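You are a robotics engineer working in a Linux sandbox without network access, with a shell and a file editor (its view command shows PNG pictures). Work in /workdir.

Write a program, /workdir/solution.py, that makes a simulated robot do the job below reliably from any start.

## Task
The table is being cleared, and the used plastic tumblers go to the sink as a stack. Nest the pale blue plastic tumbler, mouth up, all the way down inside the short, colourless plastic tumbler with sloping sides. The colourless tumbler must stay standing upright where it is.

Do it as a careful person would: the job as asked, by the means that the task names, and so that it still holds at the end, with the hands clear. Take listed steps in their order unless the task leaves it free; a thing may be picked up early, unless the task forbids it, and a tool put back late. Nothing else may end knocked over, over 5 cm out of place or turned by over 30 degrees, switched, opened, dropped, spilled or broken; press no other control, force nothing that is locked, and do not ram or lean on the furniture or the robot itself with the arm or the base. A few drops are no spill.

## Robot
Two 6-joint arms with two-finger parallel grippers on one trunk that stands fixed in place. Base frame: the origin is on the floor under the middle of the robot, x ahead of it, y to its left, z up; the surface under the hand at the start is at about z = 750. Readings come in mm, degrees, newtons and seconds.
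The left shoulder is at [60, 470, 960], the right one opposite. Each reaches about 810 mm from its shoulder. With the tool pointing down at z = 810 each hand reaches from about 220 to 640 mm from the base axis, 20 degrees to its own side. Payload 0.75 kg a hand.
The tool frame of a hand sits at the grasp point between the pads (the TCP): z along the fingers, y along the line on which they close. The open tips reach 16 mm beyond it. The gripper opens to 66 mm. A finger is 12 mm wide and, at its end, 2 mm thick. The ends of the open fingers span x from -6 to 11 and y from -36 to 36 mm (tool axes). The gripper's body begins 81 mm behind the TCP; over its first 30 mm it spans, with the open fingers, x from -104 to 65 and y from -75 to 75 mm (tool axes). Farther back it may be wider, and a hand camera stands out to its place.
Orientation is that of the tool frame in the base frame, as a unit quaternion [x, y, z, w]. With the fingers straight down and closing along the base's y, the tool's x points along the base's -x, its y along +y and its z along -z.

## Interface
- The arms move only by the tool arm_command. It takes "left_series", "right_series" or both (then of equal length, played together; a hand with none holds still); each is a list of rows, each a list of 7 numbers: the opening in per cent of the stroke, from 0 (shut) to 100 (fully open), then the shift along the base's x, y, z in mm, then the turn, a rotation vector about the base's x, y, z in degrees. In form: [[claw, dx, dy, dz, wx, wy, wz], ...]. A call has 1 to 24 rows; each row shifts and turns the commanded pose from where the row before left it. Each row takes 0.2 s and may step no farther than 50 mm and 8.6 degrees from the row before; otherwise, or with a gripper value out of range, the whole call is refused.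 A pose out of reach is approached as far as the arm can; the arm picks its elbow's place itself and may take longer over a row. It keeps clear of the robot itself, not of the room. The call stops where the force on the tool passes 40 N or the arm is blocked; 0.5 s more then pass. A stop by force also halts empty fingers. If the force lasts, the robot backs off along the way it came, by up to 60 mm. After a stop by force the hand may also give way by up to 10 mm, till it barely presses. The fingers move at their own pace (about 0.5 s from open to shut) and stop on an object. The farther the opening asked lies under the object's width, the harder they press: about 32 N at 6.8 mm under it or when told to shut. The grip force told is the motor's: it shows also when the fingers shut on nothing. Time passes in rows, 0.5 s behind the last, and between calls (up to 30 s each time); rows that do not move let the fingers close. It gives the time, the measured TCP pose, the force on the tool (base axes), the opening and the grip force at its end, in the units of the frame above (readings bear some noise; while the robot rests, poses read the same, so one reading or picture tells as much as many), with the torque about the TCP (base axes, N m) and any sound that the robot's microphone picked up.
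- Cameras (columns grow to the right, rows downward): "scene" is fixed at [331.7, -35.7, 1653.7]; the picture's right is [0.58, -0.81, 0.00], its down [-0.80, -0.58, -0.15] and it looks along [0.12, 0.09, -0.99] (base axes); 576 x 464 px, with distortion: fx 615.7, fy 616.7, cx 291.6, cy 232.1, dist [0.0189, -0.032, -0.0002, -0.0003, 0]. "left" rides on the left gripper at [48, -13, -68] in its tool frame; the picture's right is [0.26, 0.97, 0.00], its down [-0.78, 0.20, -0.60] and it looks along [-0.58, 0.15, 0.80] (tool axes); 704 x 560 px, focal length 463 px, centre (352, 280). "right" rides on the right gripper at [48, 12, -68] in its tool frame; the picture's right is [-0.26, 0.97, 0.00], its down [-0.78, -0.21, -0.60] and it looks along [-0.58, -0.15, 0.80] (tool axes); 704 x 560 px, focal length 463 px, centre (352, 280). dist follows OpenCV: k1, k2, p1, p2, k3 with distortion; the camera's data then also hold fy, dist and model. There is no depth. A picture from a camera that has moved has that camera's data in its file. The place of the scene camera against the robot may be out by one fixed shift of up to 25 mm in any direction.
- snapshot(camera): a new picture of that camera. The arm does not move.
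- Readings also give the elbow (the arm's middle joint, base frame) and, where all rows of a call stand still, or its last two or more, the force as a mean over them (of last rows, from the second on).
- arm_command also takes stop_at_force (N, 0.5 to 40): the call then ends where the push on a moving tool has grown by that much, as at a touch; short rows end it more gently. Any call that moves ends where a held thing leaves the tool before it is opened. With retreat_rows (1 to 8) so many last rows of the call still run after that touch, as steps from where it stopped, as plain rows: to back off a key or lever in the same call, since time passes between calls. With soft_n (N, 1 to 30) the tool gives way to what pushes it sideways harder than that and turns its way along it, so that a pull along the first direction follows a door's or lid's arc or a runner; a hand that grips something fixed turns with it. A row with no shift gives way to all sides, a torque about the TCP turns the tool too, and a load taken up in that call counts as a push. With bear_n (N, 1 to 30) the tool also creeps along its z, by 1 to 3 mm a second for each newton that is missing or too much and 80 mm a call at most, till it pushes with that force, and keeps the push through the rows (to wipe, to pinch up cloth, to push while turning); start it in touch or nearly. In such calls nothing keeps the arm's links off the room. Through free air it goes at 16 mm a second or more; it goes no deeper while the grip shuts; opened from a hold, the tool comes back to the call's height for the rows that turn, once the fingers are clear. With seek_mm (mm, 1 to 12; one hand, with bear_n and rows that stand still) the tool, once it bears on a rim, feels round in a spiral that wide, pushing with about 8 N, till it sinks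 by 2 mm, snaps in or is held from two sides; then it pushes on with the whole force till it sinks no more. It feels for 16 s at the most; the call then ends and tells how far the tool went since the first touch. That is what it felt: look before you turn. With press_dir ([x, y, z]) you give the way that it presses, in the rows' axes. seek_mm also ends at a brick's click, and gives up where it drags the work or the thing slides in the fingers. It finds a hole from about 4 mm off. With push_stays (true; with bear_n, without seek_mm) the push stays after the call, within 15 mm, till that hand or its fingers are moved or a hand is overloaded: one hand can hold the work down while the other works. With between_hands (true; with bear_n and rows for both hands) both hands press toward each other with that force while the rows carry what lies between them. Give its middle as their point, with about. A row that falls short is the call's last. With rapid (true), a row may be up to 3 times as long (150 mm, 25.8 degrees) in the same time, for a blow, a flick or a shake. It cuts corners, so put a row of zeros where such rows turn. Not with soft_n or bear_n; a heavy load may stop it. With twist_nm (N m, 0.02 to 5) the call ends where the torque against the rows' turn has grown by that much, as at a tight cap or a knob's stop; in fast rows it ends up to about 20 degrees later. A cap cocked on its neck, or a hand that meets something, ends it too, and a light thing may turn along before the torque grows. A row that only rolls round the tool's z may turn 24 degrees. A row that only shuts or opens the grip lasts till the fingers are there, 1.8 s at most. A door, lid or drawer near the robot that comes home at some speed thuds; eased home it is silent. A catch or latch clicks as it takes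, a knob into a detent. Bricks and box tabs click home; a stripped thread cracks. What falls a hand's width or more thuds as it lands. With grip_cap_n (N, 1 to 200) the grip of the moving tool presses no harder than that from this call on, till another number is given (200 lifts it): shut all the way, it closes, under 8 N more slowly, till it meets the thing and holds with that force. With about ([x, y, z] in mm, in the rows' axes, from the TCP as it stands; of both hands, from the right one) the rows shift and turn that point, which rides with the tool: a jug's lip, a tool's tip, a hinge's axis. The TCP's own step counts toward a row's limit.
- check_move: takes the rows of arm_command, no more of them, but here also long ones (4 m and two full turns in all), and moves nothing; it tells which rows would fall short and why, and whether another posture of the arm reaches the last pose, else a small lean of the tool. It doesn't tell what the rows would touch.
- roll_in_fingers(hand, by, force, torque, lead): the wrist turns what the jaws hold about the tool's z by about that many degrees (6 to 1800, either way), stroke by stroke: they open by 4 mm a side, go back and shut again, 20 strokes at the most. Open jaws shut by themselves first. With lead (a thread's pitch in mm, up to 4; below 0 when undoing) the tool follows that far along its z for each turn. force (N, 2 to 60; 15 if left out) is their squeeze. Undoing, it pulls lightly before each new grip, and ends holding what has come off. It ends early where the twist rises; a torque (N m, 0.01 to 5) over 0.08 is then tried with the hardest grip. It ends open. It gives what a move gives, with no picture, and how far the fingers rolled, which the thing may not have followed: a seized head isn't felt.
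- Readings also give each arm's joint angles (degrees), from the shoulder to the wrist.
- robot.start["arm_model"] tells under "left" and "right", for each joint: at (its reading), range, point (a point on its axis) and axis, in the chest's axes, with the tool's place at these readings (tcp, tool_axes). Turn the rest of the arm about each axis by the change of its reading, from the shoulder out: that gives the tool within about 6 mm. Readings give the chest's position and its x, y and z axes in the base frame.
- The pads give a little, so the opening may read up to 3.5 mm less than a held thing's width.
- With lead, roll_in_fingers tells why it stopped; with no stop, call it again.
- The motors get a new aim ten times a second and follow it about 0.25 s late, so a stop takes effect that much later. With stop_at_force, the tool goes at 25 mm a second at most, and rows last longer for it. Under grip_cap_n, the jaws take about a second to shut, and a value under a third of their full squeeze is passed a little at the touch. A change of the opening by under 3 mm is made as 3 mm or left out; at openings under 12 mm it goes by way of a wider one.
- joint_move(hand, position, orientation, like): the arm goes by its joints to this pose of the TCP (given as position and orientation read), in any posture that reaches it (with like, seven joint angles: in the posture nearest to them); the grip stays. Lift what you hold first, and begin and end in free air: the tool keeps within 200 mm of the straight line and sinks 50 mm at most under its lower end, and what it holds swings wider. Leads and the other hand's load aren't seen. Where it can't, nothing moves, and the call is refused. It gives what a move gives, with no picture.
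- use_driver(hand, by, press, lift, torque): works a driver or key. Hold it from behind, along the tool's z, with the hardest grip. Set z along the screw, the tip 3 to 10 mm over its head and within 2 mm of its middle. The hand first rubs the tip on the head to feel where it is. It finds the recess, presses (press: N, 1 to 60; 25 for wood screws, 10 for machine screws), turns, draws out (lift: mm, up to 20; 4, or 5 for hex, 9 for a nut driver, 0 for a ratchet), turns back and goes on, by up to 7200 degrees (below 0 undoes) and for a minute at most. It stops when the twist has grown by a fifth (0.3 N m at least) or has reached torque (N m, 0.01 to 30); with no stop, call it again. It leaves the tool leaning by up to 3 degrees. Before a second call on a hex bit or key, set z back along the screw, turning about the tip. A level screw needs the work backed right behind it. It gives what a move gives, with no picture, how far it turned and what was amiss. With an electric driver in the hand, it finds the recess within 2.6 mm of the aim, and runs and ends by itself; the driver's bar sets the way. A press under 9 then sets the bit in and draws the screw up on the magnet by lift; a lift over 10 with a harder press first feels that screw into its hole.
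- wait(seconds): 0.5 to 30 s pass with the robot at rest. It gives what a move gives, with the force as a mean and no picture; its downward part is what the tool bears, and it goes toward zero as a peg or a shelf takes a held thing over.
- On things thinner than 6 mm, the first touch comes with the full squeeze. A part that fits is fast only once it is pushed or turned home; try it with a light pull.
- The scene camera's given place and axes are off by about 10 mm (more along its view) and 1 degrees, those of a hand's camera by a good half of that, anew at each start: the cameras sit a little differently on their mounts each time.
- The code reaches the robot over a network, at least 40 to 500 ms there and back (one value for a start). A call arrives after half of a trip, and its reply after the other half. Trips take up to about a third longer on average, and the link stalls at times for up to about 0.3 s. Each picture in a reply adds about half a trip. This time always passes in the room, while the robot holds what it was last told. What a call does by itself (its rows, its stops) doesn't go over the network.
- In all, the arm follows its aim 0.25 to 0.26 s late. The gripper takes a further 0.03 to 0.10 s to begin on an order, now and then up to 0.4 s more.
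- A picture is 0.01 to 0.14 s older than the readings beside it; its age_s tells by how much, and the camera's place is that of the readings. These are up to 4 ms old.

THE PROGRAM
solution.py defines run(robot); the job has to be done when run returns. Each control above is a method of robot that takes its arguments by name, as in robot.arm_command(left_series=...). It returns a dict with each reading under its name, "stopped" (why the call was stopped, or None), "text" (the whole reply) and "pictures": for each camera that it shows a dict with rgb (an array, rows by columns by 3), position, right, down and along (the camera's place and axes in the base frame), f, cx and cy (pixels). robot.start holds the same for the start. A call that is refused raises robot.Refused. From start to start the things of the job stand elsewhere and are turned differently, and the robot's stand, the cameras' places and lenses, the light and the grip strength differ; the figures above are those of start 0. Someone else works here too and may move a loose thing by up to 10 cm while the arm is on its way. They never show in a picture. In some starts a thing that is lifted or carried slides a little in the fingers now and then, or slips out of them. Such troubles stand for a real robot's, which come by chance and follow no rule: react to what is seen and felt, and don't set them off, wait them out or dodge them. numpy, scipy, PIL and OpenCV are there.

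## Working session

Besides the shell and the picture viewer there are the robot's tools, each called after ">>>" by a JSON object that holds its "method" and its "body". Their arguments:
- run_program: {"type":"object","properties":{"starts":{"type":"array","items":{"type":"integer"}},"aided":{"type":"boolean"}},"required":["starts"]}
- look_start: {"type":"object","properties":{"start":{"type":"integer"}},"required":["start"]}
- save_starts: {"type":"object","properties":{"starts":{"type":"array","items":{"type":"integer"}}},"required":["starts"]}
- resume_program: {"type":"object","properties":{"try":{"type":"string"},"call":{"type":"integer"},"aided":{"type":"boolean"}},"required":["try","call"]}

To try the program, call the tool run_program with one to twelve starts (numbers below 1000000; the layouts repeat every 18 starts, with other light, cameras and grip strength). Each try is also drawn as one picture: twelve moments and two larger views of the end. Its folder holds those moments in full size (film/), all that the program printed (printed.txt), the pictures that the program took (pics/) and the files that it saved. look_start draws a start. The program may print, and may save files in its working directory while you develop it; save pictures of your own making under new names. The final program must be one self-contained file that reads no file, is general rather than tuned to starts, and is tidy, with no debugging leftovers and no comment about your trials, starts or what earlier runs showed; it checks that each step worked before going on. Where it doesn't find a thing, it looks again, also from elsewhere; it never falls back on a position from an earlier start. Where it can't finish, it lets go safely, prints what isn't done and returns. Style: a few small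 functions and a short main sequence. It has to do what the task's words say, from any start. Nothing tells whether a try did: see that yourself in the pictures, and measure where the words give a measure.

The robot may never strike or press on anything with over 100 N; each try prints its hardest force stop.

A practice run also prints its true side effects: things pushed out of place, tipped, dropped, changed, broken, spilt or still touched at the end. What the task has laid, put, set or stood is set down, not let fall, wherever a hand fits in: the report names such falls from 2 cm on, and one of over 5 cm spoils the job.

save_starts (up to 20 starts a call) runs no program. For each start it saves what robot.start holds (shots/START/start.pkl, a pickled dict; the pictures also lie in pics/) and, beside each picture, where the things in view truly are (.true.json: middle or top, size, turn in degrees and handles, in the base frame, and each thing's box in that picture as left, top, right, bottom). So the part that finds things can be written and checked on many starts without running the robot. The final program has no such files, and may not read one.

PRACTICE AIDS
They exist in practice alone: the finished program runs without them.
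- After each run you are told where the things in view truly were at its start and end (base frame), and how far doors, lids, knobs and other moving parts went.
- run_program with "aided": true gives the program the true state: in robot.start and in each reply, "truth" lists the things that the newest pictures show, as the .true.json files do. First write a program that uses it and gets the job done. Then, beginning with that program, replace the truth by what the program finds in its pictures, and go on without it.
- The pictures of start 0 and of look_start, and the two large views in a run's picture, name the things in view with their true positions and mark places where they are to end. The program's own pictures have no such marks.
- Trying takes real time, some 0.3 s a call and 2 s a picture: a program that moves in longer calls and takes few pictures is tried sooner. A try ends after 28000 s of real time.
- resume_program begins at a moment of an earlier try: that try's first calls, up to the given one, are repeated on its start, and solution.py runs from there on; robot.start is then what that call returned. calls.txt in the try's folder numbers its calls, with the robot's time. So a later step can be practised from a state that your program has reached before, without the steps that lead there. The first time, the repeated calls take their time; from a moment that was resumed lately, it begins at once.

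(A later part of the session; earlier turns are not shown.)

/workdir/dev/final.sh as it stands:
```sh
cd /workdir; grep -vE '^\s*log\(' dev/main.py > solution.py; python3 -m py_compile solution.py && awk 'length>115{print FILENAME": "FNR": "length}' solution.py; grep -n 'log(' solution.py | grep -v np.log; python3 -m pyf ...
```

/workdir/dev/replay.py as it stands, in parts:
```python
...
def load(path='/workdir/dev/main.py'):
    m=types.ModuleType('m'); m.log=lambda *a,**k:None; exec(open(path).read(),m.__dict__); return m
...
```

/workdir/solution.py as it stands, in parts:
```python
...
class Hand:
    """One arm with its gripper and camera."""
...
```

```bash
cd /workdir && sed -n 238,470p dev/main.py
```

```text
    best = match(view, shape, feet, axes).argmax()
    return fit(view, shape, feet[best], axes[best])


def clearest(sights):
    return max(sights, key=lambda sight: sight.seen)


def best_sight(view, shape, foot, axis, spread):
    """The best fit within about spread of an expected place and axis."""
    sights = [fit(view, shape, foot, axis)]
    if sights[0].seen > 0.8:
        return sights[0]
    ray = np.linalg.svd(unit(foot + shape.height / 2 * axis - view.eye)[None])[2]
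    feet = foot + grid((-24, 24, 8), *[(-spread, spread, 2.5)] * 2) @ ray
    sights += [fit(view, shape, start, axis) for start in best_feet(view, shape, feet, axis, 3)]
    sights += [swivel(view, shape, sight, pivot) for sight in sights for pivot in (0, shape.height)]
    sight = clearest(sights)
    return clearest([sight, fit(view, shape, sight.foot, sight.axis)])


def find_near(view, shape, foot, axis, spread):
    """The tumbler near an expected place and axis, or None."""
    sight = best_sight(view, shape, foot, axis, spread)
    return sight if sight.seen > FOUND else None


def camera_offset(view, position, rotation):
    """How far, in the tool frame, the open fingers appear from where the given mount puts them."""
    share = np.linspace(0.08, 0.92, 10)[:, None]
    points = np.concatenate([FINGER[i] + share * (FINGER[i + 1] - FINGER[i]) for i in (0, 1, 3)])
    tangents = np.repeat(unit(np.diff(FINGER, axis=0))[[0, 1, 3]], len(share), axis=0)
    points, tangents = np.r_[points, points * (1, -1, 1)], np.r_[tangents, tangents * (-1, 1, -1)]
    warmth = 2 * np.log(view.rgb[..., 0] + 8) - np.log(view.rgb[..., 2] + 8)
    offset = np.zeros(3)
    for step, count in ((2.0, 10), (0.8, 6), (0.3, 6)):
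        offsets = offset + grid(*[(-count * step, count * step, step)] * 3)
        pixels, normals, _ = in_picture(view, position + (points + offsets[:, None]) @ rotation.T,
                                        tangents @ rotation.T)
        image, steps = cv2.GaussianBlur(warmth, (0, 0), 2.5 * step), (4 * step + 1) * normals
        scores = np.tanh((sample(image, pixels - steps) - sample(image, pixels + steps)) / 0.5).mean(1)
        offset = offsets[scores.argmax()]
    return offset


def tint(view, shape, sight):
    """How much bluer it is just inside the silhouette than just outside."""
    pixels = view.project(outline(view, shape, sight.foot[None], sight.axis, 48)[0][0])
    hull = cv2.convexHull(pixels.astype(np.float32))[:, 0]
    middle = view.project(sight.foot + 0.6 * shape.height * sight.axis)
    colours = np.log(sample(view.rgb, middle + np.multiply.outer([0.85, 1.15], hull - middle)) + 3)
    inside, outside = colours[..., 2] - colours[..., 0]
    return np.median(inside - 0.5 * outside)


def standing_tumblers(view):
    """The tumblers standing anywhere on the table in this picture, by shape."""
    lean, heights = (1.5, (0, 0, 1)) if view.eye[2] > 1300 else (6.0, (-15, 15, 15))
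    feet = grid((130, 700, 2.5), (-470, 470, 2.5), heights) + TABLE * UP
    found = []
    for foot in best_feet(view, CLEAR, feet, UP, 5) + best_feet(view, BLUE, feet, UP, 5):
        shape, sight = max(((s, fit(view, s, foot, UP, lean)) for s in (CLEAR, BLUE)),
                           key=lambda pair: pair[1].seen)
        if sight.seen < SURE:
            continue
        top = sight.foot + shape.height * sight.axis
        clear, blue = (fit(view, s, top - s.height * sight.axis, sight.axis, lean) for s in (CLEAR, BLUE))
        blueness = (tint(view, shape, sight) - 0.2 + 0.6 * (blue.seen - clear.seen)
                    + 0.02 * (angle(clear.axis, UP) - angle(blue.axis, UP)))
        found.append((sight.seen, BLUE, blue) if blueness > 0 else (sight.seen, CLEAR, clear))
    return {shape: Sight(on_table(sight.foot)) for _, shape, sight in sorted(found, key=lambda f: f[0])}


def fallen_tumbler(view):
    """The blue tumbler lying on the table, or None. It is sought where the picture is bluer than around."""
    middles = grid((130, 700, 4), (-470, 470, 4), (30, 30, 1)) + TABLE * UP
    middles = middles[view.shows(view.project(middles))]
    columns, rows = view.project(middles).round().astype(int).T
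    size = int(25 * np.median(view.scale(middles)))
    bluer = cv2.blur(view.light[..., 1], (size, size)) - cv2.blur(view.light[..., 1], (4 * size, 4 * size))
    middles = middles[np.argsort(bluer[rows, columns])[-3000:]]
    sights = []
    for heading in range(0, 360, 10):
        axis = lying(middles[0], heading).axis
        feet = best_feet(view, BLUE, middles - BLUE.height / 2 * axis, axis, 2)
        sights += [fit(view, BLUE, foot, axis) for foot in feet]
    sights = [sight for sight in sights if sight.seen + min(tint(view, BLUE, sight), 0.3) > 0.89]
    if not sights:
        return None
    sight = clearest(sights)
    log("fallen", sight.foot, sight.axis, sight.seen, tint(view, BLUE, sight))
    return lying(sight.foot + BLUE.height / 2 * sight.axis, bearing(sight.axis))


def free_spots(view):
    """Places in front of the robot with bare wood of one colour all around."""
    spots = grid((260, 580, 40), (-200, 200, 40), (TABLE, TABLE, 1))
    patches = view.project(spots[:, None] + grid((-60, 60, 20), (-60, 60, 20), (0, 0, 1)))
    colours = np.log(sample(cv2.blur(view.rgb, (5, 5)), patches) + 10)
    usual = np.median(colours, axis=1, keepdims=True)
    even = (np.abs(colours - usual).max((1, 2)) < 0.33) & (np.abs(np.diff(colours - usual)).max((1, 2)) < 0.2)
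    return spots[even & (np.diff(usual).max((1, 2)) < -0.13) & view.shows(patches).all(1)]


# ---------------------------------------------------------------- moving

class Trouble(Exception):
    """A step did not work."""


class Hand:
    """One arm with its gripper and camera."""

    def __init__(self, robot, name):
        self.robot, self.name, self.side = robot, name, 1 if name == "left" else -1
        self.shoulder = np.array([60.0, 470.0 * self.side, 960.0])
        self.claw, self.offset = 100.0, np.zeros(3)
        self.grasp = self.taken_at = None
        self.bearings, self.used = [], []   # the sides it has watched from, the grasps it has used
        self.read(robot.start)

    def read(self, reply):
        self.position = np.array(reply[self.name + "_position"])
        self.rotation = Rotation.from_quat(reply[self.name + "_orientation"]).as_matrix()
        self.opening = reply[self.name + "_opening"]

    def command(self, control, **arguments):
        try:
            reply = control(**arguments)
        except self.robot.Refused as refusal:
            raise Trouble(f"a move of the {self.name} hand was refused: {refusal}")
        self.read(reply)
        if reply["stopped"]:
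            raise Trouble(f"the {self.name} hand was stopped: {reply['stopped']}")

    def view(self):
        view = View(self.robot.snapshot(camera=self.name)["pictures"][self.name])
        view.eye -= self.rotation @ self.offset
        return view

    def calibrate(self):
        """Find the camera's true place on the hand from the open fingers in its picture."""
        self.offset = np.zeros(3)
        self.offset = camera_offset(self.view(), self.position, self.rotation)
        log("offset", self.name, self.offset)

    def play(self, rows):
        for first in range(0, len(rows), 24):
            self.command(self.robot.arm_command, **{self.name + "_series": rows[first:first + 24]})

    def shift(self, way, turn=np.eye(3), pace=30.0):
        """Shift and turn the tool, by at most pace in a row."""
        turn = Rotation.from_matrix(turn).as_rotvec(degrees=True)
        count = int(max(np.linalg.norm(way) / pace, np.linalg.norm(turn) / 7)) + 1
        self.play([[self.claw, *(np.r_[way, turn] / count).tolist()]] * count)

    def move(self, position, rotation, within=None, pace=30.0):
        """Go straight to a pose; with within, make up for the soft joints till that near."""
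        for _ in range(3):
            self.shift(position - self.position, rotation @ self.rotation.T, pace)
            if within is None or np.linalg.norm(position - self.position) < within:
                return

    def swing(self, position, rotation):
        """Go to a pose by the joints, through free air."""
        self.command(self.robot.joint_move, hand=self.name, position=position.tolist(),
                     orientation=Rotation.from_matrix(rotation).as_quat().tolist(),
                     like=self.joints(position, rotation)[0].tolist())

    def grip(self, opening):
        self.claw = 100.0 * opening / OPEN
        self.play([[self.claw, 0, 0, 0, 0, 0, 0]] * 3)

    def holds(self):
        return self.claw == 0 and self.opening > 0.4

    def joints(self, position, rotation):
        """Joint angles for one pose or many, and the length that the arm has to spare there."""
        upper, fore = 305.9, 300.0
        x, y, z = (position - 199.7 * rotation[..., 2] - self.shoulder).T
        spare = upper + fore - np.sqrt(x ** 2 + y ** 2 + z ** 2)
        span, waist = np.clip(upper + fore - spare, 50, upper + fore - 0.1), np.arctan2(y, x)
        lift = np.arctan2(np.hypot(x, y), z) - np.arccos((upper ** 2 + span ** 2 - fore ** 2) / (2 * upper * span))
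        bend = np.arccos((span ** 2 - upper ** 2 - fore ** 2) / (2 * upper * fore))
        forearm = Rotation.from_euler("ZY", np.stack([waist, lift + bend], -1))
        roll, pitch, spin = (forearm.inv() * Rotation.from_matrix(rotation)).as_euler("ZYZ").T
        angles = np.degrees(np.stack([waist, lift, 0 * lift, bend, roll, pitch, spin], -1))
        angles[..., [0, 4, 6]] *= -self.side
        return angles + (0, -11.2, 0, 11.2, 0, 0, 0), spare

    def ease(self, position, rotation, wind=None):
        """Roughly the degrees left to a joint limit or singular posture; wind is the last joint's sign."""
        angles, spare = self.joints(position, rotation)
        _, lift, _, bend, roll, pitch, spin = angles.T
        return np.min([(spare - 8) / 2.5, 66 - lift, lift + 60, 165 - bend, 120 - abs(roll), pitch - 10,
                       120 - pitch, 170 - abs(spin), wind * spin if wind else 90 + 0 * spin], axis=0)

    def aimed(self, eye, target):
        """The pose that puts the camera at eye, looking at target, with the hand above it."""
        along = unit(target - eye)
        right = unit(np.cross(UP, along))
        mount = np.array([[0.256, 0.967, 0], [-0.775, 0.205, -0.597], [-0.577, 0.153, 0.802]])
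        mount *= np.outer([self.side, 1, 1], [1, self.side, 1])
        axes = np.column_stack([right, np.cross(along, right), along])
        rotation = Rotation.from_matrix(axes @ mount).as_matrix()
        return eye - rotation @ (47.7, -12.7 * self.side, -68.2), rotation

    def park(self):
        """Up and out to its own side, fingers down and open."""
        if self.position[2] < 980:
            self.shift((1000 - self.position[2]) * UP, pace=20)
        if self.claw < 100:
            self.grip(OPEN)
        place = np.array([320.0, 380.0 * self.side, 1090.0])
        if np.linalg.norm(place - self.position) > 50:
            self.swing(place, np.diag([-1.0, 1.0, -1.0]))


# ---------------------------------------------------------------- planning

# How a hand holds the blue tumbler: its foot and axis in the tool frame, the opening that frees it,
# the sign of the last joint (0: any), and what speaks against this grasp.
Grasp = namedtuple("Grasp", "hand foot axis gape wind cost")


def pinch(hand, lean, wind):
    """A grasp on the wall at the hand's own side, leaning with the camera over the mouth.

    Leaning fingers reach farther, but span a longer arc of wall, on which the tumbler turns and slides.
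    """
    (bite, cost), flare = PINCHES[lean], np.radians(3.5)
    sin, cos = np.sin(np.radians(lean)), np.cos(np.radians(lean))
    up, ahead, outward = np.array([sin, 0, -cos]), np.array([cos, 0, sin]), np.array([0, -hand.side, 0])
```

```bash
cd /workdir && ls runs/027_start39 runs/027_start39/film && cat runs/027_start39/calls.txt | head -120; cat dev/drop.py dev/hook.py
```

```text
runs/027_start39:
calls.pkl
calls.txt
film
film.png
finds.pkl
log.txt
pics
printed.txt
solution.py

runs/027_start39/film:
00_0s.png
01_11s.png
02_22s.png
03_27s.png
04_35s.png
05_53s.png
06_65s.png
07_78s.png
08_87s.png
09_96s.png
10_114s.png
11_123s.png
1 1.3 s joint_move
2 3.1 s joint_move
3 3.4 s snapshot
4 10.6 s joint_move
5 10.9 s snapshot
6 11.4 s snapshot
7 14.3 s arm_command
8 14.6 s snapshot
9 15.9 s arm_command
10 16.2 s snapshot
11 17.8 s arm_command
12 18.1 s snapshot
13 19.2 s arm_command
14 19.4 s snapshot
15 21.8 s arm_command
16 23.4 s arm_command
17 25.3 s arm_command
18 26.9 s arm_command
19 28.8 s wait
20 30.5 s arm_command
21 32.1 s arm_command
22 34.8 s joint_move
23 35.0 s snapshot
24 47.2 s joint_move
25 47.5 s snapshot
26 48.1 s snapshot
27 50.9 s arm_command
28 51.2 s snapshot
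29 52.6 s arm_command
30 52.8 s snapshot
31 54.4 s arm_command
32 54.6 s snapshot
33 56.7 s arm_command
34 56.9 s snapshot
35 59.3 s arm_command
36 61.5 s arm_command
37 62.4 s arm_command
38 64.7 s arm_command
39 65.7 s arm_command
40 66.6 s arm_command
41 67.6 s arm_command
42 68.6 s arm_command
43 69.6 s arm_command
44 70.6 s arm_command
45 72.1 s arm_command
46 74.3 s arm_command
47 77.7 s joint_move
48 78.0 s snapshot
49 86.5 s snapshot
50 95.8 s snapshot
51 104.9 s snapshot
52 114.2 s snapshot
53 122.9 s snapshot


_carry = carry
_state = {}
def carry(hand, position, rotation):
    """dev: let go during the first carry"""
    if _state: return _carry(hand, position, rotation)
    _state['done'] = 1
    rng = np.random.default_rng(int(abs(hand.position[0] * 1000)))
    hand.shift(rng.uniform(80, 125) * UP)
    way = (position - hand.position) * (1, 1, 0) * rng.uniform(0, 0.45)
    turn = Rotation.from_rotvec(towards(rng.uniform(0, 360)) * rng.uniform(22, 32), degrees=True).as_matrix()
    hand.shift(way, turn)
    hand.grip(30); hand.robot.wait(seconds=1)
    log("dropped")
    raise Trouble("dropped on purpose")
_survey = survey
def survey(robot, hands):
    try: return _survey(robot, hands)
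    finally:
        t = [o for o in _last.get('truth') or [] if o['name'].startswith('blue pl')]
        log("truly", t and (t[0]['centre'], t[0].get('tilt')))


import pickle, time, traceback
np.set_printoptions(precision=1, suppress=True, linewidth=250)
_last = {}
def _fmt(a):
    if isinstance(a, np.ndarray):
        return '[' + ' '.join(f'{x:.2f}' if np.abs(a).max() <= 1 else f'{x:.1f}' for x in a.ravel()) + ']'
    if isinstance(a, (float, np.floating)): return f'{a:.1f}' if abs(a) > 1 else f'{a:.2f}'
    if isinstance(a, tuple): return '(' + ' '.join(map(_fmt, a)) + ')'
    return str(a)
def log(*a, truth=0):
    t = ''
    if truth and _last.get('truth'):
        T = {o['name'].split()[0]: o for o in _last['truth'] if 'tumbler' in o['name']}
        if 'blue' in T and 'short' in T:
            b, s = T['blue'], T['short']
            t = f"| T mid {np.array(b['centre']) - np.r_[s['centre'][:2], 802.5]} tilt {b['tilt']} {s['tilt']} s {s['centre'][:2]}"
    _lines.append(' '.join([f"{_last.get('n', 0)}@{_last.get('clock', 0)}", *map(_fmt, a), t]))
_lines = []
class _Proxy:
    def __init__(s, r): s._r = r; s.start = r.start; s.Refused = r.Refused; s.calls = []
    def __getattr__(s, n):
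        f = getattr(s._r, n)
        def g(**k):
            try: out = f(**k)
            except Exception as e:
                log('REFUSED', n, e); raise
            s.calls.append((n, k, {a: b for a, b in out.items() if a != 'pictures'}))
            _last.update(clock=out.get('clock'), n=len(s.calls))
            if out.get('pictures'): _last['truth'] = out.get('truth')
            if out.get('stopped'): log('STOPPED', n, out['stopped'])
            if 'sound' in out['text'] or 'heard' in out['text']: log('SOUND', [l for l in out['text'].split('\n') if 'sound' in l or 'heard' in l])
            return out
        return g
_finds = []
_best_sight = best_sight
def best_sight(view, shape, foot, axis, spread):
    t = time.process_time(); out = _best_sight(view, shape, foot, axis, spread)
    d = {k: v for k, v in view.data.items() if k != 'rgb'}
    _finds.append(dict(n=_last.get('n'), pic=d, png=cv2.imencode('.png', view.data['rgb'])[1], eye=view.eye.copy(), shape=shape.name,
                       foot=foot, axis=axis, spread=spread, out=tuple(out), truth=_last.get('truth'), t=time.process_time() - t,
                       who=[f.name for f in traceback.extract_stack()[-4:-1]]))
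    return out
_run = run
def run(robot):
    p = _Proxy(robot)
    try: _run(p)
    except Exception: _lines.append(traceback.format_exc()[-600:]); print(_lines[-1][-200:])
    pickle.dump(p.calls, open('calls.pkl', 'wb'))
    pickle.dump(_finds, open('finds.pkl', 'wb'))
    open('log.txt', 'w').write('\n'.join(_lines) + '\n')
```

```bash
cd /workdir && sed -n 470,520p dev/main.py; cat runs/027_start39/log.txt; echo; cat runs/027_start49/log.txt
```

```text
    up, ahead, outward = np.array([sin, 0, -cos]), np.array([cos, 0, sin]), np.array([0, -hand.side, 0])
    back, front = bite * np.tan(np.radians(lean + 8.5)), 10.4 * cos
    rim = FINGER[1] * (1, 0, 1) + bite * up + (front - back) / 2 * ahead
    axis = np.cos(flare) * up - np.sin(flare) * outward
    foot = rim - 32.5 * hand.side * np.cross(axis, ahead) - BLUE.height * axis
    return Grasp(hand, foot, axis, 36.0, wind, cost + (wind > 0))


def clasp(hand, lean):
    """A grasp across the body, at lean degrees to the axis; with lean below 0 the camera is at the foot's side."""
    axis = np.array([np.sin(np.radians(lean)), 0, -np.cos(np.radians(lean))])
    return Grasp(hand, (0, 0, 4) - 50 * axis, axis, OPEN, 0, 0.0)


def held_pose(grasp, place, heading):
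    """The tool's pose when the grasped tumbler is at place; upright, the fingers point along heading."""
    ahead = unit(np.cross((0, -grasp.axis[0], 0), grasp.axis))
    in_tool = np.array([ahead, np.cross(grasp.axis, ahead), grasp.axis])
    yaw = Rotation.from_rotvec(np.multiply.outer(heading, UP), degrees=True).as_matrix()
    rotation = turn_onto(UP, place.axis) @ yaw @ in_tool
    return place.foot - rotation @ grasp.foot, rotation


def best_heading(grasp, place, clear):
    """The ease and heading that suit best from place up to the carrying height, sparing the other tumbler."""
    hand = grasp.hand
    liked = bearing(place.foot - hand.shoulder) + 30 * hand.side
    headings = liked + np.arange(-130, 71, 10) * hand.side if stands(place) else np.array([bearing(place.axis)])
    positions, rotations = held_pose(grasp, place, headings)
    lift = TABLE + CARRY_HEIGHT - place.foot[2] if grasp.wind else SWING_HEIGHT
    ease = np.min([hand.ease(positions + rise * UP, rotations, grasp.wind) for rise in (0, lift)], axis=0)
    x, y, z = (positions[..., None] + rotations @ GRIPPER.T - clear.foot[:, None]).swapaxes(0, 1)
    room = np.minimum(np.maximum(np.hypot(x, y) - 35, z - CLEAR.height) - 8, z).min(1)
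    return max(zip(np.minimum(np.minimum(ease, room), EASY) - stands(place) * abs(headings - liked) / 100, headings))


def best_grasp(grasps, places, clear):
    """The merit of the grasp that suits all these places best, and that grasp."""
    def merit(grasp):
        ease = min(best_heading(grasp, place, clear)[0] for place in places)
        return ease - grasp.cost if ease > TIGHT else -np.inf

    return max(((merit(grasp), grasp) for grasp in grasps), key=lambda option: option[0])


def pinches(hands):
    return [pinch(*choice) for choice in product(hands, PINCHES, (-1, 1))]


def route(grasps, blue, goal, relays, clear):
    """A grasp and where to carry: to goal, or to a relay from which another grasp goes on more easily.
3@None truly ([411.0, 166.0, 803.0] 0) 
3@None plan [399.3 165.1 750.0] [312.4 -47.5 750.0] 14.7 14.7 
3@None grasp left 20 -1 [312.4 -47.5 782.0] [0.00 0.00 1.00] 
5@None offset left [-3.2 0.8 5.0] 
6@None pick [16.8 3.5 -130.3] [0.7 -2.4 57.2] 0.98 
8@None pick [1.0 1.0 -70.6] [0.8 -2.3 57.2] 0.91 
10@None pick [0.3 -0.5 -49.8] [0.7 -2.3 57.2] 0.83 
12@None pick [-2.6 0.4 -7.0] [0.8 -2.3 57.2] 0.85 
14@None pick [-0.8 -1.2 0.7] [0.8 -2.3 57.3] 0.76 
15@21.8 shut 5.4 [15.2 4.1 0.5] 
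19@28.8 dropped 
19@28.8 TROUBLE dropped on purpose 
23@None fallen [414.9 128.5 803.7] [-0.91 0.39 0.09] 0.96 0.60 
23@None truly ([378.0, 150.0, 780.0] 85) 
23@None plan [414.9 128.5 775.3] [312.5 -47.6 750.0] 10.3 10.3 
23@None grasp left 60 0 [580.0 0.0 750.0] [0.00 0.00 1.00] 
25@None offset left [-3.7 0.5 5.0] 
26@None pick [16.8 7.9 -131.5] [-52.5 22.1 6.0] 0.92 
28@None pick [0.3 -0.8 -70.7] [-52.4 22.5 5.6] 0.89 
30@None pick [-1.1 -2.0 -50.0] [-52.4 22.6 5.6] 0.89 
32@None pick [-1.1 -2.1 -6.5] [-52.3 22.8 5.6] 0.64 
34@None pick [2.1 -1.9 1.6] [-52.2 22.8 6.0] 0.58 
35@59.3 shut 56.2 [16.1 4.2 -1.6] 
37@62.4 lifted 56.2 
37@62.4 REFUSED joint_move it found no way there; nothing moved 
41@67.6 carried 56.2 
44@70.6 set [-163.1 110.7 175.9] 56.2 
45@72.1 SOUND ['heard: thud'] 
48@None fallen [594.0 67.2 810.7] [0.61 0.79 0.07] 0.67 0.48 
48@None truly ([639.0, 105.0, 784.0] 85) 
48@None plan [594.0 67.3 775.3] [312.3 -47.5 750.0] -inf -inf 
48@None TROUBLE the tumblers are out of reach 
49@None fallen [594.0 66.9 811.0] [0.61 0.79 0.07] 0.67 0.48 
49@None truly ([639.0, 105.0, 784.0] 85) 
49@None plan [594.0 67.0 775.3] [312.5 -47.5 750.0] -inf -inf 
49@None TROUBLE the tumblers are out of reach 
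50@None fallen [594.4 67.2 810.3] [0.61 0.79 0.06] 0.67 0.49 
50@None truly ([639.0, 105.0, 784.0] 85) 
50@None plan [594.5 67.3 775.3] [312.6 -47.6 750.0] -inf -inf 
50@None TROUBLE the tumblers are out of reach 
51@None fallen [593.8 67.2 810.9] [0.61 0.79 0.07] 0.66 0.49 
51@None truly ([639.0, 105.0, 784.0] 85) 
51@None plan [593.9 67.3 775.3] [312.5 -47.5 750.0] -inf -inf 
51@None TROUBLE the tumblers are out of reach 
52@None fallen [593.7 67.2 811.1] [0.61 0.79 0.07] 0.67 0.49 
52@None truly ([639.0, 105.0, 784.0] 85) 
52@None plan [593.8 67.2 775.3] [312.4 -47.5 750.0] -inf -inf 
52@None TROUBLE the tumblers are out of reach 
53@None fallen [593.5 67.2 811.3] [0.61 0.79 0.07] 0.65 0.49 
53@None truly ([639.0, 105.0, 784.0] 85) 
53@None plan [593.6 67.3 775.3] [312.5 -47.6 750.0] -inf -inf 
53@None TROUBLE the tumblers are out of reach 

3@None truly ([474.0, 275.0, 803.0] 0) 
3@None plan [474.3 288.3 750.0] [341.6 5.5 750.0] 14.7 14.7 
3@None grasp left 20 -1 [341.6 5.5 782.0] [0.00 0.00 1.00] 
5@None offset left [-9.5 -0.3 5.3] 
6@None pick [0.0 -12.7 -129.8] [0.4 -0.8 57.3] 0.90 
8@None pick [-0.4 -0.8 -51.0] [0.4 -0.8 57.3] 0.84 
10@None pick [0.5 0.5 -7.1] [0.3 -0.9 57.3] 0.81 
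12@None pick [0.1 1.2 0.8] [0.3 -0.8 57.3] 0.81 
13@16.5 shut 6.2 [-0.0 -11.8 0.7] 
17@23.2 dropped 
17@23.2 TROUBLE dropped on purpose 
21@None fallen [419.8 191.9 802.9] [0.32 -0.95 0.04] 0.86 0.47 
21@None truly ([439.0, 129.0, 780.0] 85) 
21@None plan [419.9 191.7 775.3] [341.7 5.4 750.0] 5.6 5.6 
21@None grasp left 75 0 [340.0 -160.0 750.0] [0.00 0.00 1.00] 
23@None offset left [-8.8 -0.5 5.5] 
24@None pick [6.5 -16.3 -124.7] [17.9 -54.4 2.8] 0.87 
26@None pick [0.5 0.6 -69.5] [18.0 -54.3 2.8] 0.81 
28@None pick [-3.8 4.2 -54.7] [17.9 -54.4 2.5] 0.78 
30@None pick [0.0 0.7 -6.2] [18.0 -54.3 3.4] 0.64 
32@None pick [1.1 0.3 0.4] [18.0 -54.3 3.8] 0.66 
33@48.5 shut 55.4 [3.4 -10.0 1.1] 
35@51.3 lifted 55.4 
37@55.2 carried 55.4 
39@59.7 set [-3.3 -2.0 10.0] 55.4 
43@68.4 SOUND ['heard: thud'] 
44@None fallen [407.8 374.6 801.1] [-0.19 0.98 0.11] 0.76 0.61 
44@None truly ([398.0, 416.0, 780.0] 85) 
44@None plan [407.8 374.5 775.3] [341.6 5.4 750.0] 14.9 14.9 
44@None grasp left 50 0 [380.0 160.0 750.0] [0.00 0.00 1.00] 
46@None offset left [-8.9 0.3 6.1] 
47@None pick [-2.0 -10.1 -131.4] [-9.2 56.4 4.1] 0.80 
49@None pick [0.6 -3.2 -49.0] [-9.2 56.4 3.7] 0.86 
51@None pick [2.8 0.3 -5.7] [-9.1 56.4 4.1] 0.63 
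53@None pick [0.9 -0.3 1.2] [-9.1 56.4 4.0] 0.56 
54@85.9 shut 54.7 [-1.4 -13.1 2.0] 
56@88.7 lifted 54.7 
58@92.1 carried 54.7 
60@96.9 set [0.6 0.4 1.0] 54.7 
65@None truly ([372.0, 145.0, 803.0] 0) 
65@None plan [370.9 158.8 750.0] [341.6 5.3 750.0] 12.9 12.9 
65@None grasp left 30 -1 [341.6 5.3 782.0] [0.00 0.00 1.00] 
67@None offset left [-9.5 -0.0 5.5] 
68@None pick [2.6 -10.7 -129.3] [-0.1 -1.1 57.3] 0.97 
70@None pick [1.0 -0.3 -50.4] [-0.3 -1.2 57.3] 0.89 
72@None pick [0.1 0.2 -7.2] [-0.5 -1.2 57.3] 0.78 
74@None pick [0.32 -0.05 0.56] [-0.5 -1.2 57.3] 0.81 
75@117.9 shut 6.9 [4.2 -9.9 2.5] 
77@120.4 lifted 6.2 
78@122.2 carried 6.2 
80@None lower [7.0 -4.6 138.6] [-3.5 5.0 57.0] 0.95 0.99 6.2 | T mid [  4.   -1.  139.5] tilt 6 0 s [344.0, -8.0]
82@None lower [0.1 -0.1 118.3] [-0.0 0.1 57.3] 0.93 0.97 6.2 | T mid [  0.   -1.  118.5] tilt 0 0 s [344.0, -8.0]
84@None lower [1.2 -3.4 103.8] [-0.1 0.4 57.3] 0.93 0.95 6.2 | T mid [  1.   -4.  104.5] tilt 0 0 s [344.0, -8.0]
86@None lower [-0.6 -1.1 85.6] [0.2 -0.0 57.3] 0.92 0.95 6.2 | T mid [-1.  -2.  86.5] tilt 0 0 s [344.0, -8.0]
88@None lower [-0.4 0.1 76.1] [-0.1 -0.0 57.3] 0.86 0.95 6.2 | T mid [ 0.  -1.  77.5] tilt 0 0 s [344.0, -8.0]
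90@None lower [-0.1 -0.3 56.3] [-0.1 0.0 57.3] 0.86 0.95 6.2 | T mid [ 0.  -1.  57.5] tilt 0 0 s [344.0, -8.0]
92@None lower [0.2 1.0 36.0] [-0.1 -0.0 57.3] 0.81 0.95 6.2 | T mid [ 0.  -1.  37.5] tilt 0 0 s [344.0, -8.0]
94@None sunk [85.0 85.0 76.1 56.3 36.0 31.0] | T mid [ 0.   0.  32.5] tilt 0 0 s [345.0, -9.0]
97@None end [-0.3 1.5 31.0] 0.11 0.82 0.83 | T mid [ 0.   0.  32.5] tilt 0 0 s [345.0, -9.0]
```

View /workdir/runs/027_start39/film.png

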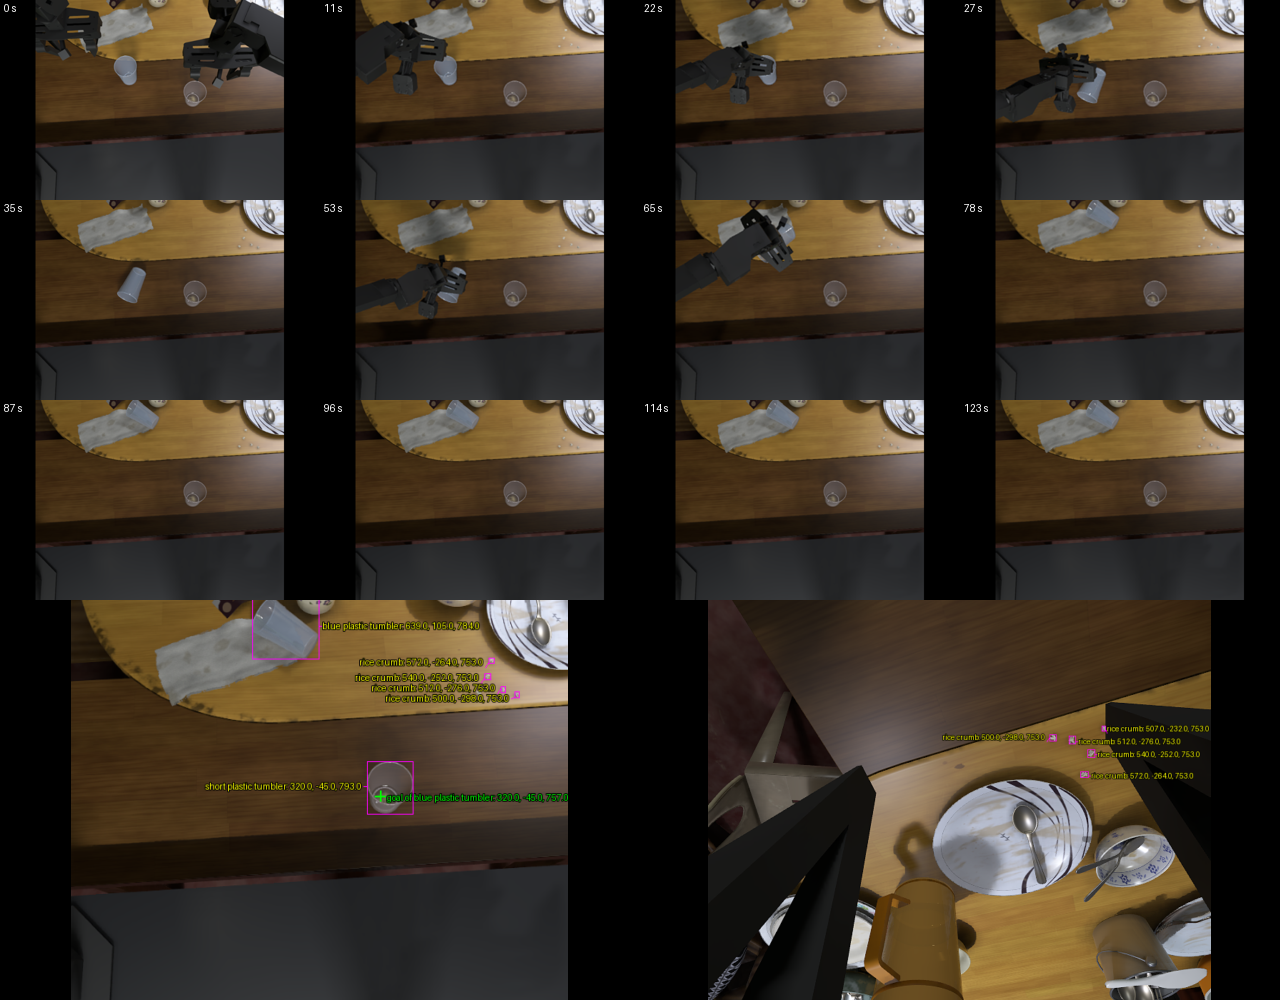

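View /workdir/runs/027_start49/film.png

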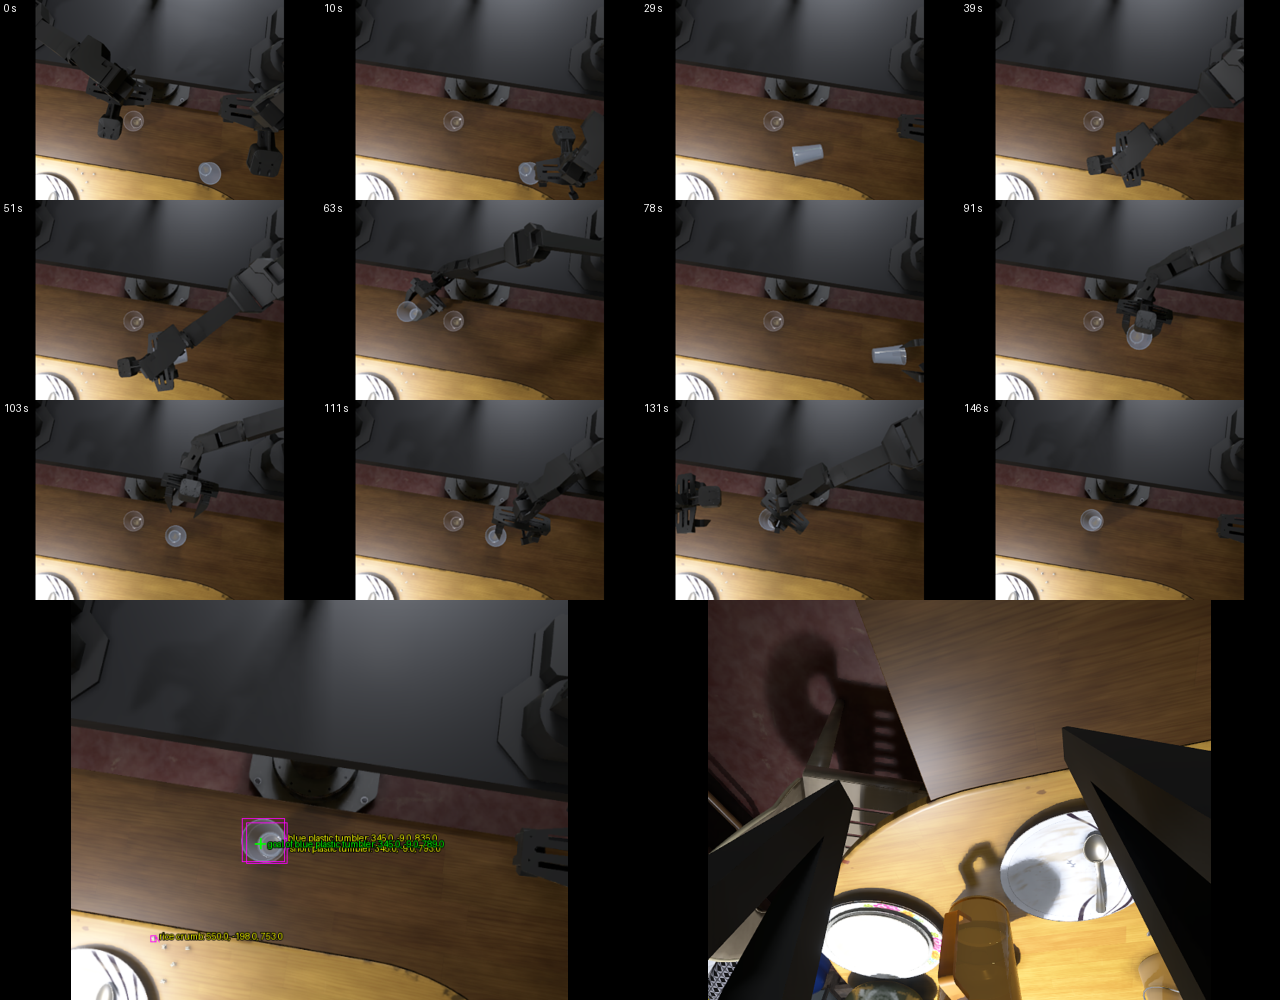

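```bash
cd /workdir && cat > dev/show.py <<'EOF'
import pickle, sys, numpy as np
from scipy.spatial.transform import Rotation as R
np.set_printoptions(precision=1, suppress=True, linewidth=220)
c = pickle.load(open(f'runs/{sys.argv[1]}/calls.pkl','rb'))
h = sys.argv[4] if len(sys.argv) > 4 else 'left'
for i in range(int(sys.argv[2])-1, int(sys.argv[3])):
    n,k,o = c[i]
    if n == 'snapshot': continue
    rows = k.get(h+'_series')
    cmd = np.array(rows)[:,1:].sum(0) if rows else k.get('position')
    Rm = R.from_quat(o[h+'_orientation']).as_matrix()
    print(i+1, n, np.array(cmd) if cmd is not None else '', '->', np.array(o[h+'_position']), 'z', (Rm[:,2]).round(2).tolist(), 'op', o[h+'_opening'], 'F', o[h+'_force'], 'J', o[h+'_joint angles'])
    t = [l for l in o['text'].split('\n') if 'short' in l or 'limit' in l or 'heard' in l]
    if t: print('    ', t)
EOF
python3 dev/show.py 027_start39 35 47; echo; python3 dev/show.py 027_start49 33 43; ls runs/027_start49/film
```

```text
35 arm_command [0. 0. 0. 0. 0. 0.] -> [381.9 154.7 779.7] z [0.38, -0.16, -0.91] op 56.2 F [-0.8, 2.4, 4.9] J [48.9, 27.5, 0.0, 114.7, -33.6, 18.6, -124.6]
36 arm_command [  0.    0.  190.7   0.    0.    0. ] -> [380.4 153.7 950.3] z [0.35, -0.14, -0.92] op 56.2 F [-1.2, 0.2, -9.3] J [49.1, 8.5, 0.0, 103.6, -13.5, 48.6, -147.6]
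37 arm_command [ 1.5  1.  20.1 -1.4 -1.4  0.1] -> [381.9 154.  970.8] z [0.37, -0.16, -0.92] op 56.2 F [-1.7, -0.4, -10.0] J [48.9, 6.6, 0.0, 102.3, -13.2, 50.2, -148.4]
38 arm_command [ 194.7 -137.1   -0.4  101.4  -42.5 -122.6] -> [425.  124.3 984.9] z [0.49, -0.04, -0.87] op 56.2 F [-10.4, 14.9, -4.7] J [51.6, 16.1, 0.0, 87.8, -25.0, 57.9, -174.5]
     ['left hand out of reach, approached as far as the arm can: row 6 (row 6: joint 6 at its end (1 is at the shoulder); short by 6.0 mm and 4.0 degrees)']
39 arm_command [ 16.2 -11.4  -0.    8.4  -3.5 -10.2] -> [425.6 123.  984.5] z [0.5, -0.03, -0.87] op 56.2 F [-8.6, 13.6, -3.2] J [52.1, 16.4, 0.0, 87.8, -26.4, 57.9, -174.5]
     ['left hand out of reach, approached as far as the arm can: row 1 (row 1: joint 6 at its end (1 is at the shoulder); short by 9.0 mm and 6.0 degrees)']
40 arm_command [ 167.3 -117.5  -14.1   88.4  -37.9 -104. ] -> [426.1 122.1 984.5] z [0.51, -0.02, -0.86] op 56.2 F [-6.3, 9.5, -1.3] J [52.4, 16.6, 0.0, 87.7, -27.4, 57.9, -174.5]
     ['left hand out of reach, approached as far as the arm can: row 1 (row 1: joint 6 at its end (1 is at the shoulder); short by 9.0 mm and 6.0 degrees)']
41 arm_command [ 166.8 -116.6  -14.1   88.1  -37.2 -102.9] -> [426.1 120.2 983.7] z [0.52, -0.02, -0.85] op 56.2 F [-7.1, 9.1, -0.7] J [52.8, 16.9, 0.0, 87.6, -28.4, 57.9, -174.6]
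     ['left hand out of reach, approached as far as the arm can: row 1 (row 1: joint 6 at its end (1 is at the shoulder); short by 9.0 mm and 6.0 degrees)']
42 arm_command [ 166.8 -114.7 -158.3   87.6  -36.6 -101.9] -> [427.9 119.  982.2] z [0.53, -0.01, -0.85] op 56.2 F [-2.5, 4.7, 2.3] J [53.1, 17.3, 0.0, 87.6, -29.6, 57.6, -174.6]
     ['left hand out of reach, approached as far as the arm can: row 1 (row 1: joint 6 at its end (1 is at the shoulder); short by 9.0 mm and 5.0 degrees)']
43 arm_command [ 86.1 -59.2 -96.9  45.5 -18.8 -52.6] -> [428.6 116.8 980. ] z [0.54, -0.01, -0.84] op 56.2 F [-1.5, 2.6, 3.7] J [53.4, 17.8, 0.0, 87.6, -30.7, 57.2, -174.6]
     ['left hand out of reach, approached as far as the arm can: row 1 (row 1: joint 6 at its end (1 is at the shoulder); short by 3.0 mm and 2.0 degrees)']
44 arm_command [ 78.9 -54.3 -88.9  41.7 -17.2 -48.2] -> [429.8 116.2 976.3] z [0.55, -0.0, -0.84] op 56.2 F [-4.8, 6.0, 2.3] J [53.6, 18.3, 0.0, 87.6, -31.5, 57.1, -174.6]
     ['left hand out of reach, approached as far as the arm can: row 1 (row 1: joint 6 at its end (1 is at the shoulder); short by 3.0 mm and 2.0 degrees)']
45 arm_command [0. 0. 0. 0. 0. 0.] -> [429.8 115.  976.4] z [0.55, -0.0, -0.83] op 66.1 F [-3.5, 5.3, 0.9] J [53.8, 18.4, 0.0, 87.6, -32.0, 57.1, -174.6]
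     ['heard: thud']
46 arm_command [-49.6   0.   75.1   0.    0.    0. ] -> [ 380.1  111.3 1031.9] z [0.54, 0.02, -0.84] op 66.1 F [0.1, 1.0, -9.7] J [59.8, 12.4, 0.0, 85.4, -31.2, 68.4, -174.5]
47 joint_move [ 320.  380. 1090.] -> [ 324.1  377.8 1083.2] z [-0.02, 0.01, -1.0] op 66.1 F [12.0, -5.2, 5.5] J [19.3, -14.3, 0.0, 100.9, -0.1, 94.4, 18.6]

33 arm_command [0. 0. 0. 0. 0. 0.] -> [438.  133.7 783.6] z [-0.06, 0.2, -0.98] op 55.4 F [8.0, -8.1, 6.8] J [43.9, 50.5, 0.0, 64.4, -5.9, 75.7, -26.0]
34 arm_command [  0.    0.  188.5   0.    0.    0. ] -> [437.2 133.7 944.8] z [-0.1, 0.23, -0.97] op 55.4 F [-2.1, 1.3, -9.0] J [43.9, 44.0, 0.0, 45.3, -5.6, 104.1, -28.8]
35 arm_command [ 0.8  0.  27.3 -1.9 -2.4 -0.1] -> [438.8 133.2 970.9] z [-0.06, 0.2, -0.98] op 55.4 F [-1.6, 2.7, -10.1] J [43.8, 41.5, 0.0, 44.5, -5.8, 104.4, -28.9]
36 joint_move [ 340.3 -167.7  972.1] -> [ 342.6 -166.5  966.3] z [0.79, -0.56, -0.27] op 55.4 F [0.6, -2.9, 5.3] J [76.5, 46.4, 0.0, 63.9, -90.3, 39.3, 103.2]
37 arm_command [-2.3 -1.2  5.8 -0.3 -0.3 -0.5] -> [ 341.1 -167.7  965.7] z [0.78, -0.57, -0.27] op 55.4 F [1.8, -7.6, 1.9] J [76.6, 46.4, 0.0, 64.0, -90.3, 38.9, 102.7]
38 arm_command [  -0.8   -0.  -138.6   -0.7   -0.1    0. ] -> [ 336.6 -163.9  826.8] z [0.78, -0.57, -0.27] op 55.4 F [-4.9, 20.9, 8.5] J [76.9, 60.5, 0.0, 65.3, -108.6, 41.4, 126.8]
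39 arm_command [  3.7  -3.8 -28.7  -0.5  -0.2   0.3] -> [ 337.  -169.7  812.1] z [0.77, -0.58, -0.25] op 55.4 F [-6.4, 21.2, 12.1] J [76.9, 63.8, 0.0, 62.2, -110.4, 41.6, 128.8]
     ["left hand out of reach, approached as far as the arm can: row 5 (row 5: the arm would meet the robot's body; short by 6.0 mm and 0.0 degrees)"]
40 arm_command [0. 0. 0. 0. 0. 0.] -> [ 337.3 -169.3  811.7] z [0.78, -0.58, -0.26] op 65.9 F [-1.0, 3.2, 0.5] J [76.9, 63.8, 0.0, 62.2, -110.0, 41.6, 128.1]
41 arm_command [-69.8  52.   23.    0.    0.    0. ] -> [ 336.3 -161.8  813. ] z [0.78, -0.57, -0.25] op 65.9 F [9.8, -25.1, -4.8] J [77.0, 62.6, 0.0, 64.8, -111.1, 43.1, 131.0]
     ["left hand out of reach, approached as far as the arm can: row 2 (row 2: the arm would meet the robot's body; short by 12.0 mm and 0.0 degrees)"]
42 arm_command [  0.   0. 187.   0.   0.   0.] -> [ 330.3 -163.7  963.8] z [0.78, -0.56, -0.29] op 65.9 F [-1.1, 2.0, -9.3] J [77.6, 45.2, 0.0, 65.9, -89.0, 39.9, 101.4]
43 joint_move [ 320.  380. 1090.] -> [ 324.8  377.9 1083. ] z [-0.02, 0.01, -1.0] op 65.9 F [13.9, -6.6, 6.1] J [19.5, -14.0, 0.0, 100.7, -0.4, 94.5, 19.7]
     ['heard: thud']
00_0s.png
01_10s.png
02_29s.png
03_39s.png
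04_51s.png
05_63s.png
06_78s.png
07_91s.png
08_103s.png
09_111s.png
10_131s.png
11_146s.png
```

```bash
cd /workdir && cat > dev/probe.py <<'EOF'


def run(robot):
    hand = Hand(robot, "left")
    print(hand.position, hand.rotation[:, 2])
    for y in (-200, -150, -100, -50, 0, 50, 100, 150, 200):
        for z in (860, 930, 1000):
            wrist = hand.position - 199.7 * hand.rotation[:, 2]
            rows = [[0, *(np.array([260, y, z]) - wrist).tolist(), 0, 0, 0]] + [[0, -10, 0, 0, 0, 0, 0]] * 20
            out = robot.check_move(left_series=rows)
            t = [l for l in out["text"].split("\n") if "row" in l]
            print(y, z, t[0][:170] if t else out["text"][:100])
    print({k: v for k, v in out.items() if k != "pictures"})
EOF
sh dev/final.sh >/dev/null; cp solution.py dev/final_b.py; cat dev/final_b.py dev/probe.py > solution.py
```

```text
(no output)
```

>>> {"method": "resume_program", "body": {"try": "027_start49", "call": 37}}

```text
start 49: the program ran to its end; ended at 57 s after 27 calls; force stops 0; side effects: beaker is still touched; beaker does not stay where it was left; picture: runs/028_start49/film.png
truly, at the start (base frame, mm): blue plastic tumbler middle [474.0, 275.0, 803.0], turned -90.0 degrees; short plastic tumbler middle [344.0, -8.0, 793.0], turned -7.0 degrees; rice crumb middle [557.0, -132.0, 753.0], turned 120.0 degrees; rice crumb middle [562.0, -176.0, 753.0], turned -90.0 degrees; rice crumb middle [550.0, -198.0, 753.0], turned 50.0 degrees; rice crumb middle [590.0, -152.0, 753.0], turned -20.0 degrees
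truly, at the end (base frame, mm): blue plastic tumbler middle [338.0, -172.0, 965.0], turned -57.0 degrees; short plastic tumbler middle [344.0, -8.0, 793.0], turned -7.0 degrees; rice crumb middle [550.0, -198.0, 753.0], turned 50.0 degrees; rice crumb middle [562.0, -176.0, 753.0], turned -90.0 degrees; rice crumb middle [590.0, -152.0, 753.0], turned -20.0 degrees; rice crumb middle [622.0, -164.0, 753.0], turned -170.0 degrees; dirty spoon middle [730.0, -261.0, 766.0], turned 0.0 degrees; swirl plate middle [710.0, -292.0, 761.0], turned -90.0 degrees
oint 2 at its end (1 is at the shoulder); short by 98.0
-150 860 left hand would fall short: row 1, 2, 3, 4, 5, 6, 7, 8, 9, 10, 11, 12, 13, 14, 15, 16, 17, 18, 19, 20, 21 (row 1: joint 2 at its end (1 is at the shoulder); short by 95.0
-150 930 left hand would fall short: row 1, 2, 3, 4, 5, 6, 7, 8, 9, 10, 11, 12, 13, 14, 15, 16, 17, 18, 19, 20, 21 (row 1: joint 2 at its end (1 is at the shoulder); short by 65.0
-150 1000 left hand would fall short: row 1, 2, 3, 4, 5, 6, 7, 8, 9, 10, 11, 12, 13, 14, 15, 16, 17, 18, 19, 20, 21 (row 1: joint 2 at its end (1 is at the shoulder); short by 51.0
-100 860 left hand would fall short: row 1, 2, 3, 4, 5, 6, 7, 8, 9, 10, 11, 12, 13, 14, 15, 16, 17, 18, 19, 20, 21 (row 1: joint 2 at its end (1 is at the shoulder); short by 44.0
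-100 930 left hand would fall short: row 1, 2 (row 1: joint 2 at its end (1 is at the shoulder); short by 11.0 mm and 0.0 degrees; another posture of the arm reaches the last pose
-100 1000 every row is in reach
-50 860 left hand would fall short: row 10, 11, 12, 13, 14, 15, 16, 17, 18, 19, 20, 21 (row 10: the arm would meet the robot's body; short by 6.0 mm and 0.0 degrees; no clear pos
-50 930 every row is in reach
-50 1000 every row is in reach
0 860 left hand would fall short: row 11, 12, 13, 14, 15, 16, 17, 18, 19, 20, 21 (row 11: the arm would meet the robot's body; short by 13.0 mm and 0.0 degrees; no clear postur
0 930 every row is in reach
0 1000 every row is in reach
50 860 left hand would fall short: row 10, 11, 12, 13, 14, 15, 16, 17, 18, 19, 20, 21 (row 10: the arm would meet the robot's body; short by 4.0 mm and 0.0 degrees; no clear pos
50 930 every row is in reach
50 1000 every row is in reach
100 860 left hand would fall short: row 10, 11, 12, 13, 14, 15, 16, 17, 18, 19, 20, 21 (row 10: the arm would meet the robot's body; short by 4.0 mm and 0.0 degrees; no clear pos
100 930 every row is in reach
100 1000 every row is in reach
150 860 left hand would fall short: row 10, 11, 12, 13, 14, 15, 16, 17, 18, 19, 20, 21 (row 10: the arm would meet the robot's body; short by 4.0 mm and 0.0 degrees; no clear pos
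150 930 every row is in reach
150 1000 every row is in reach
200 860 left hand would fall short: row 10, 11, 12, 13, 14, 15, 16, 17, 18, 19, 20, 21 (row 10: the arm would meet the robot's body; short by 4.0 mm and 0.0 degrees; no clear pos
200 930 every row is in reach
200 1000 every row is in reach
{'stopped': None, 'text': 'every row is in reach', 'every row is in reach': ''}
```

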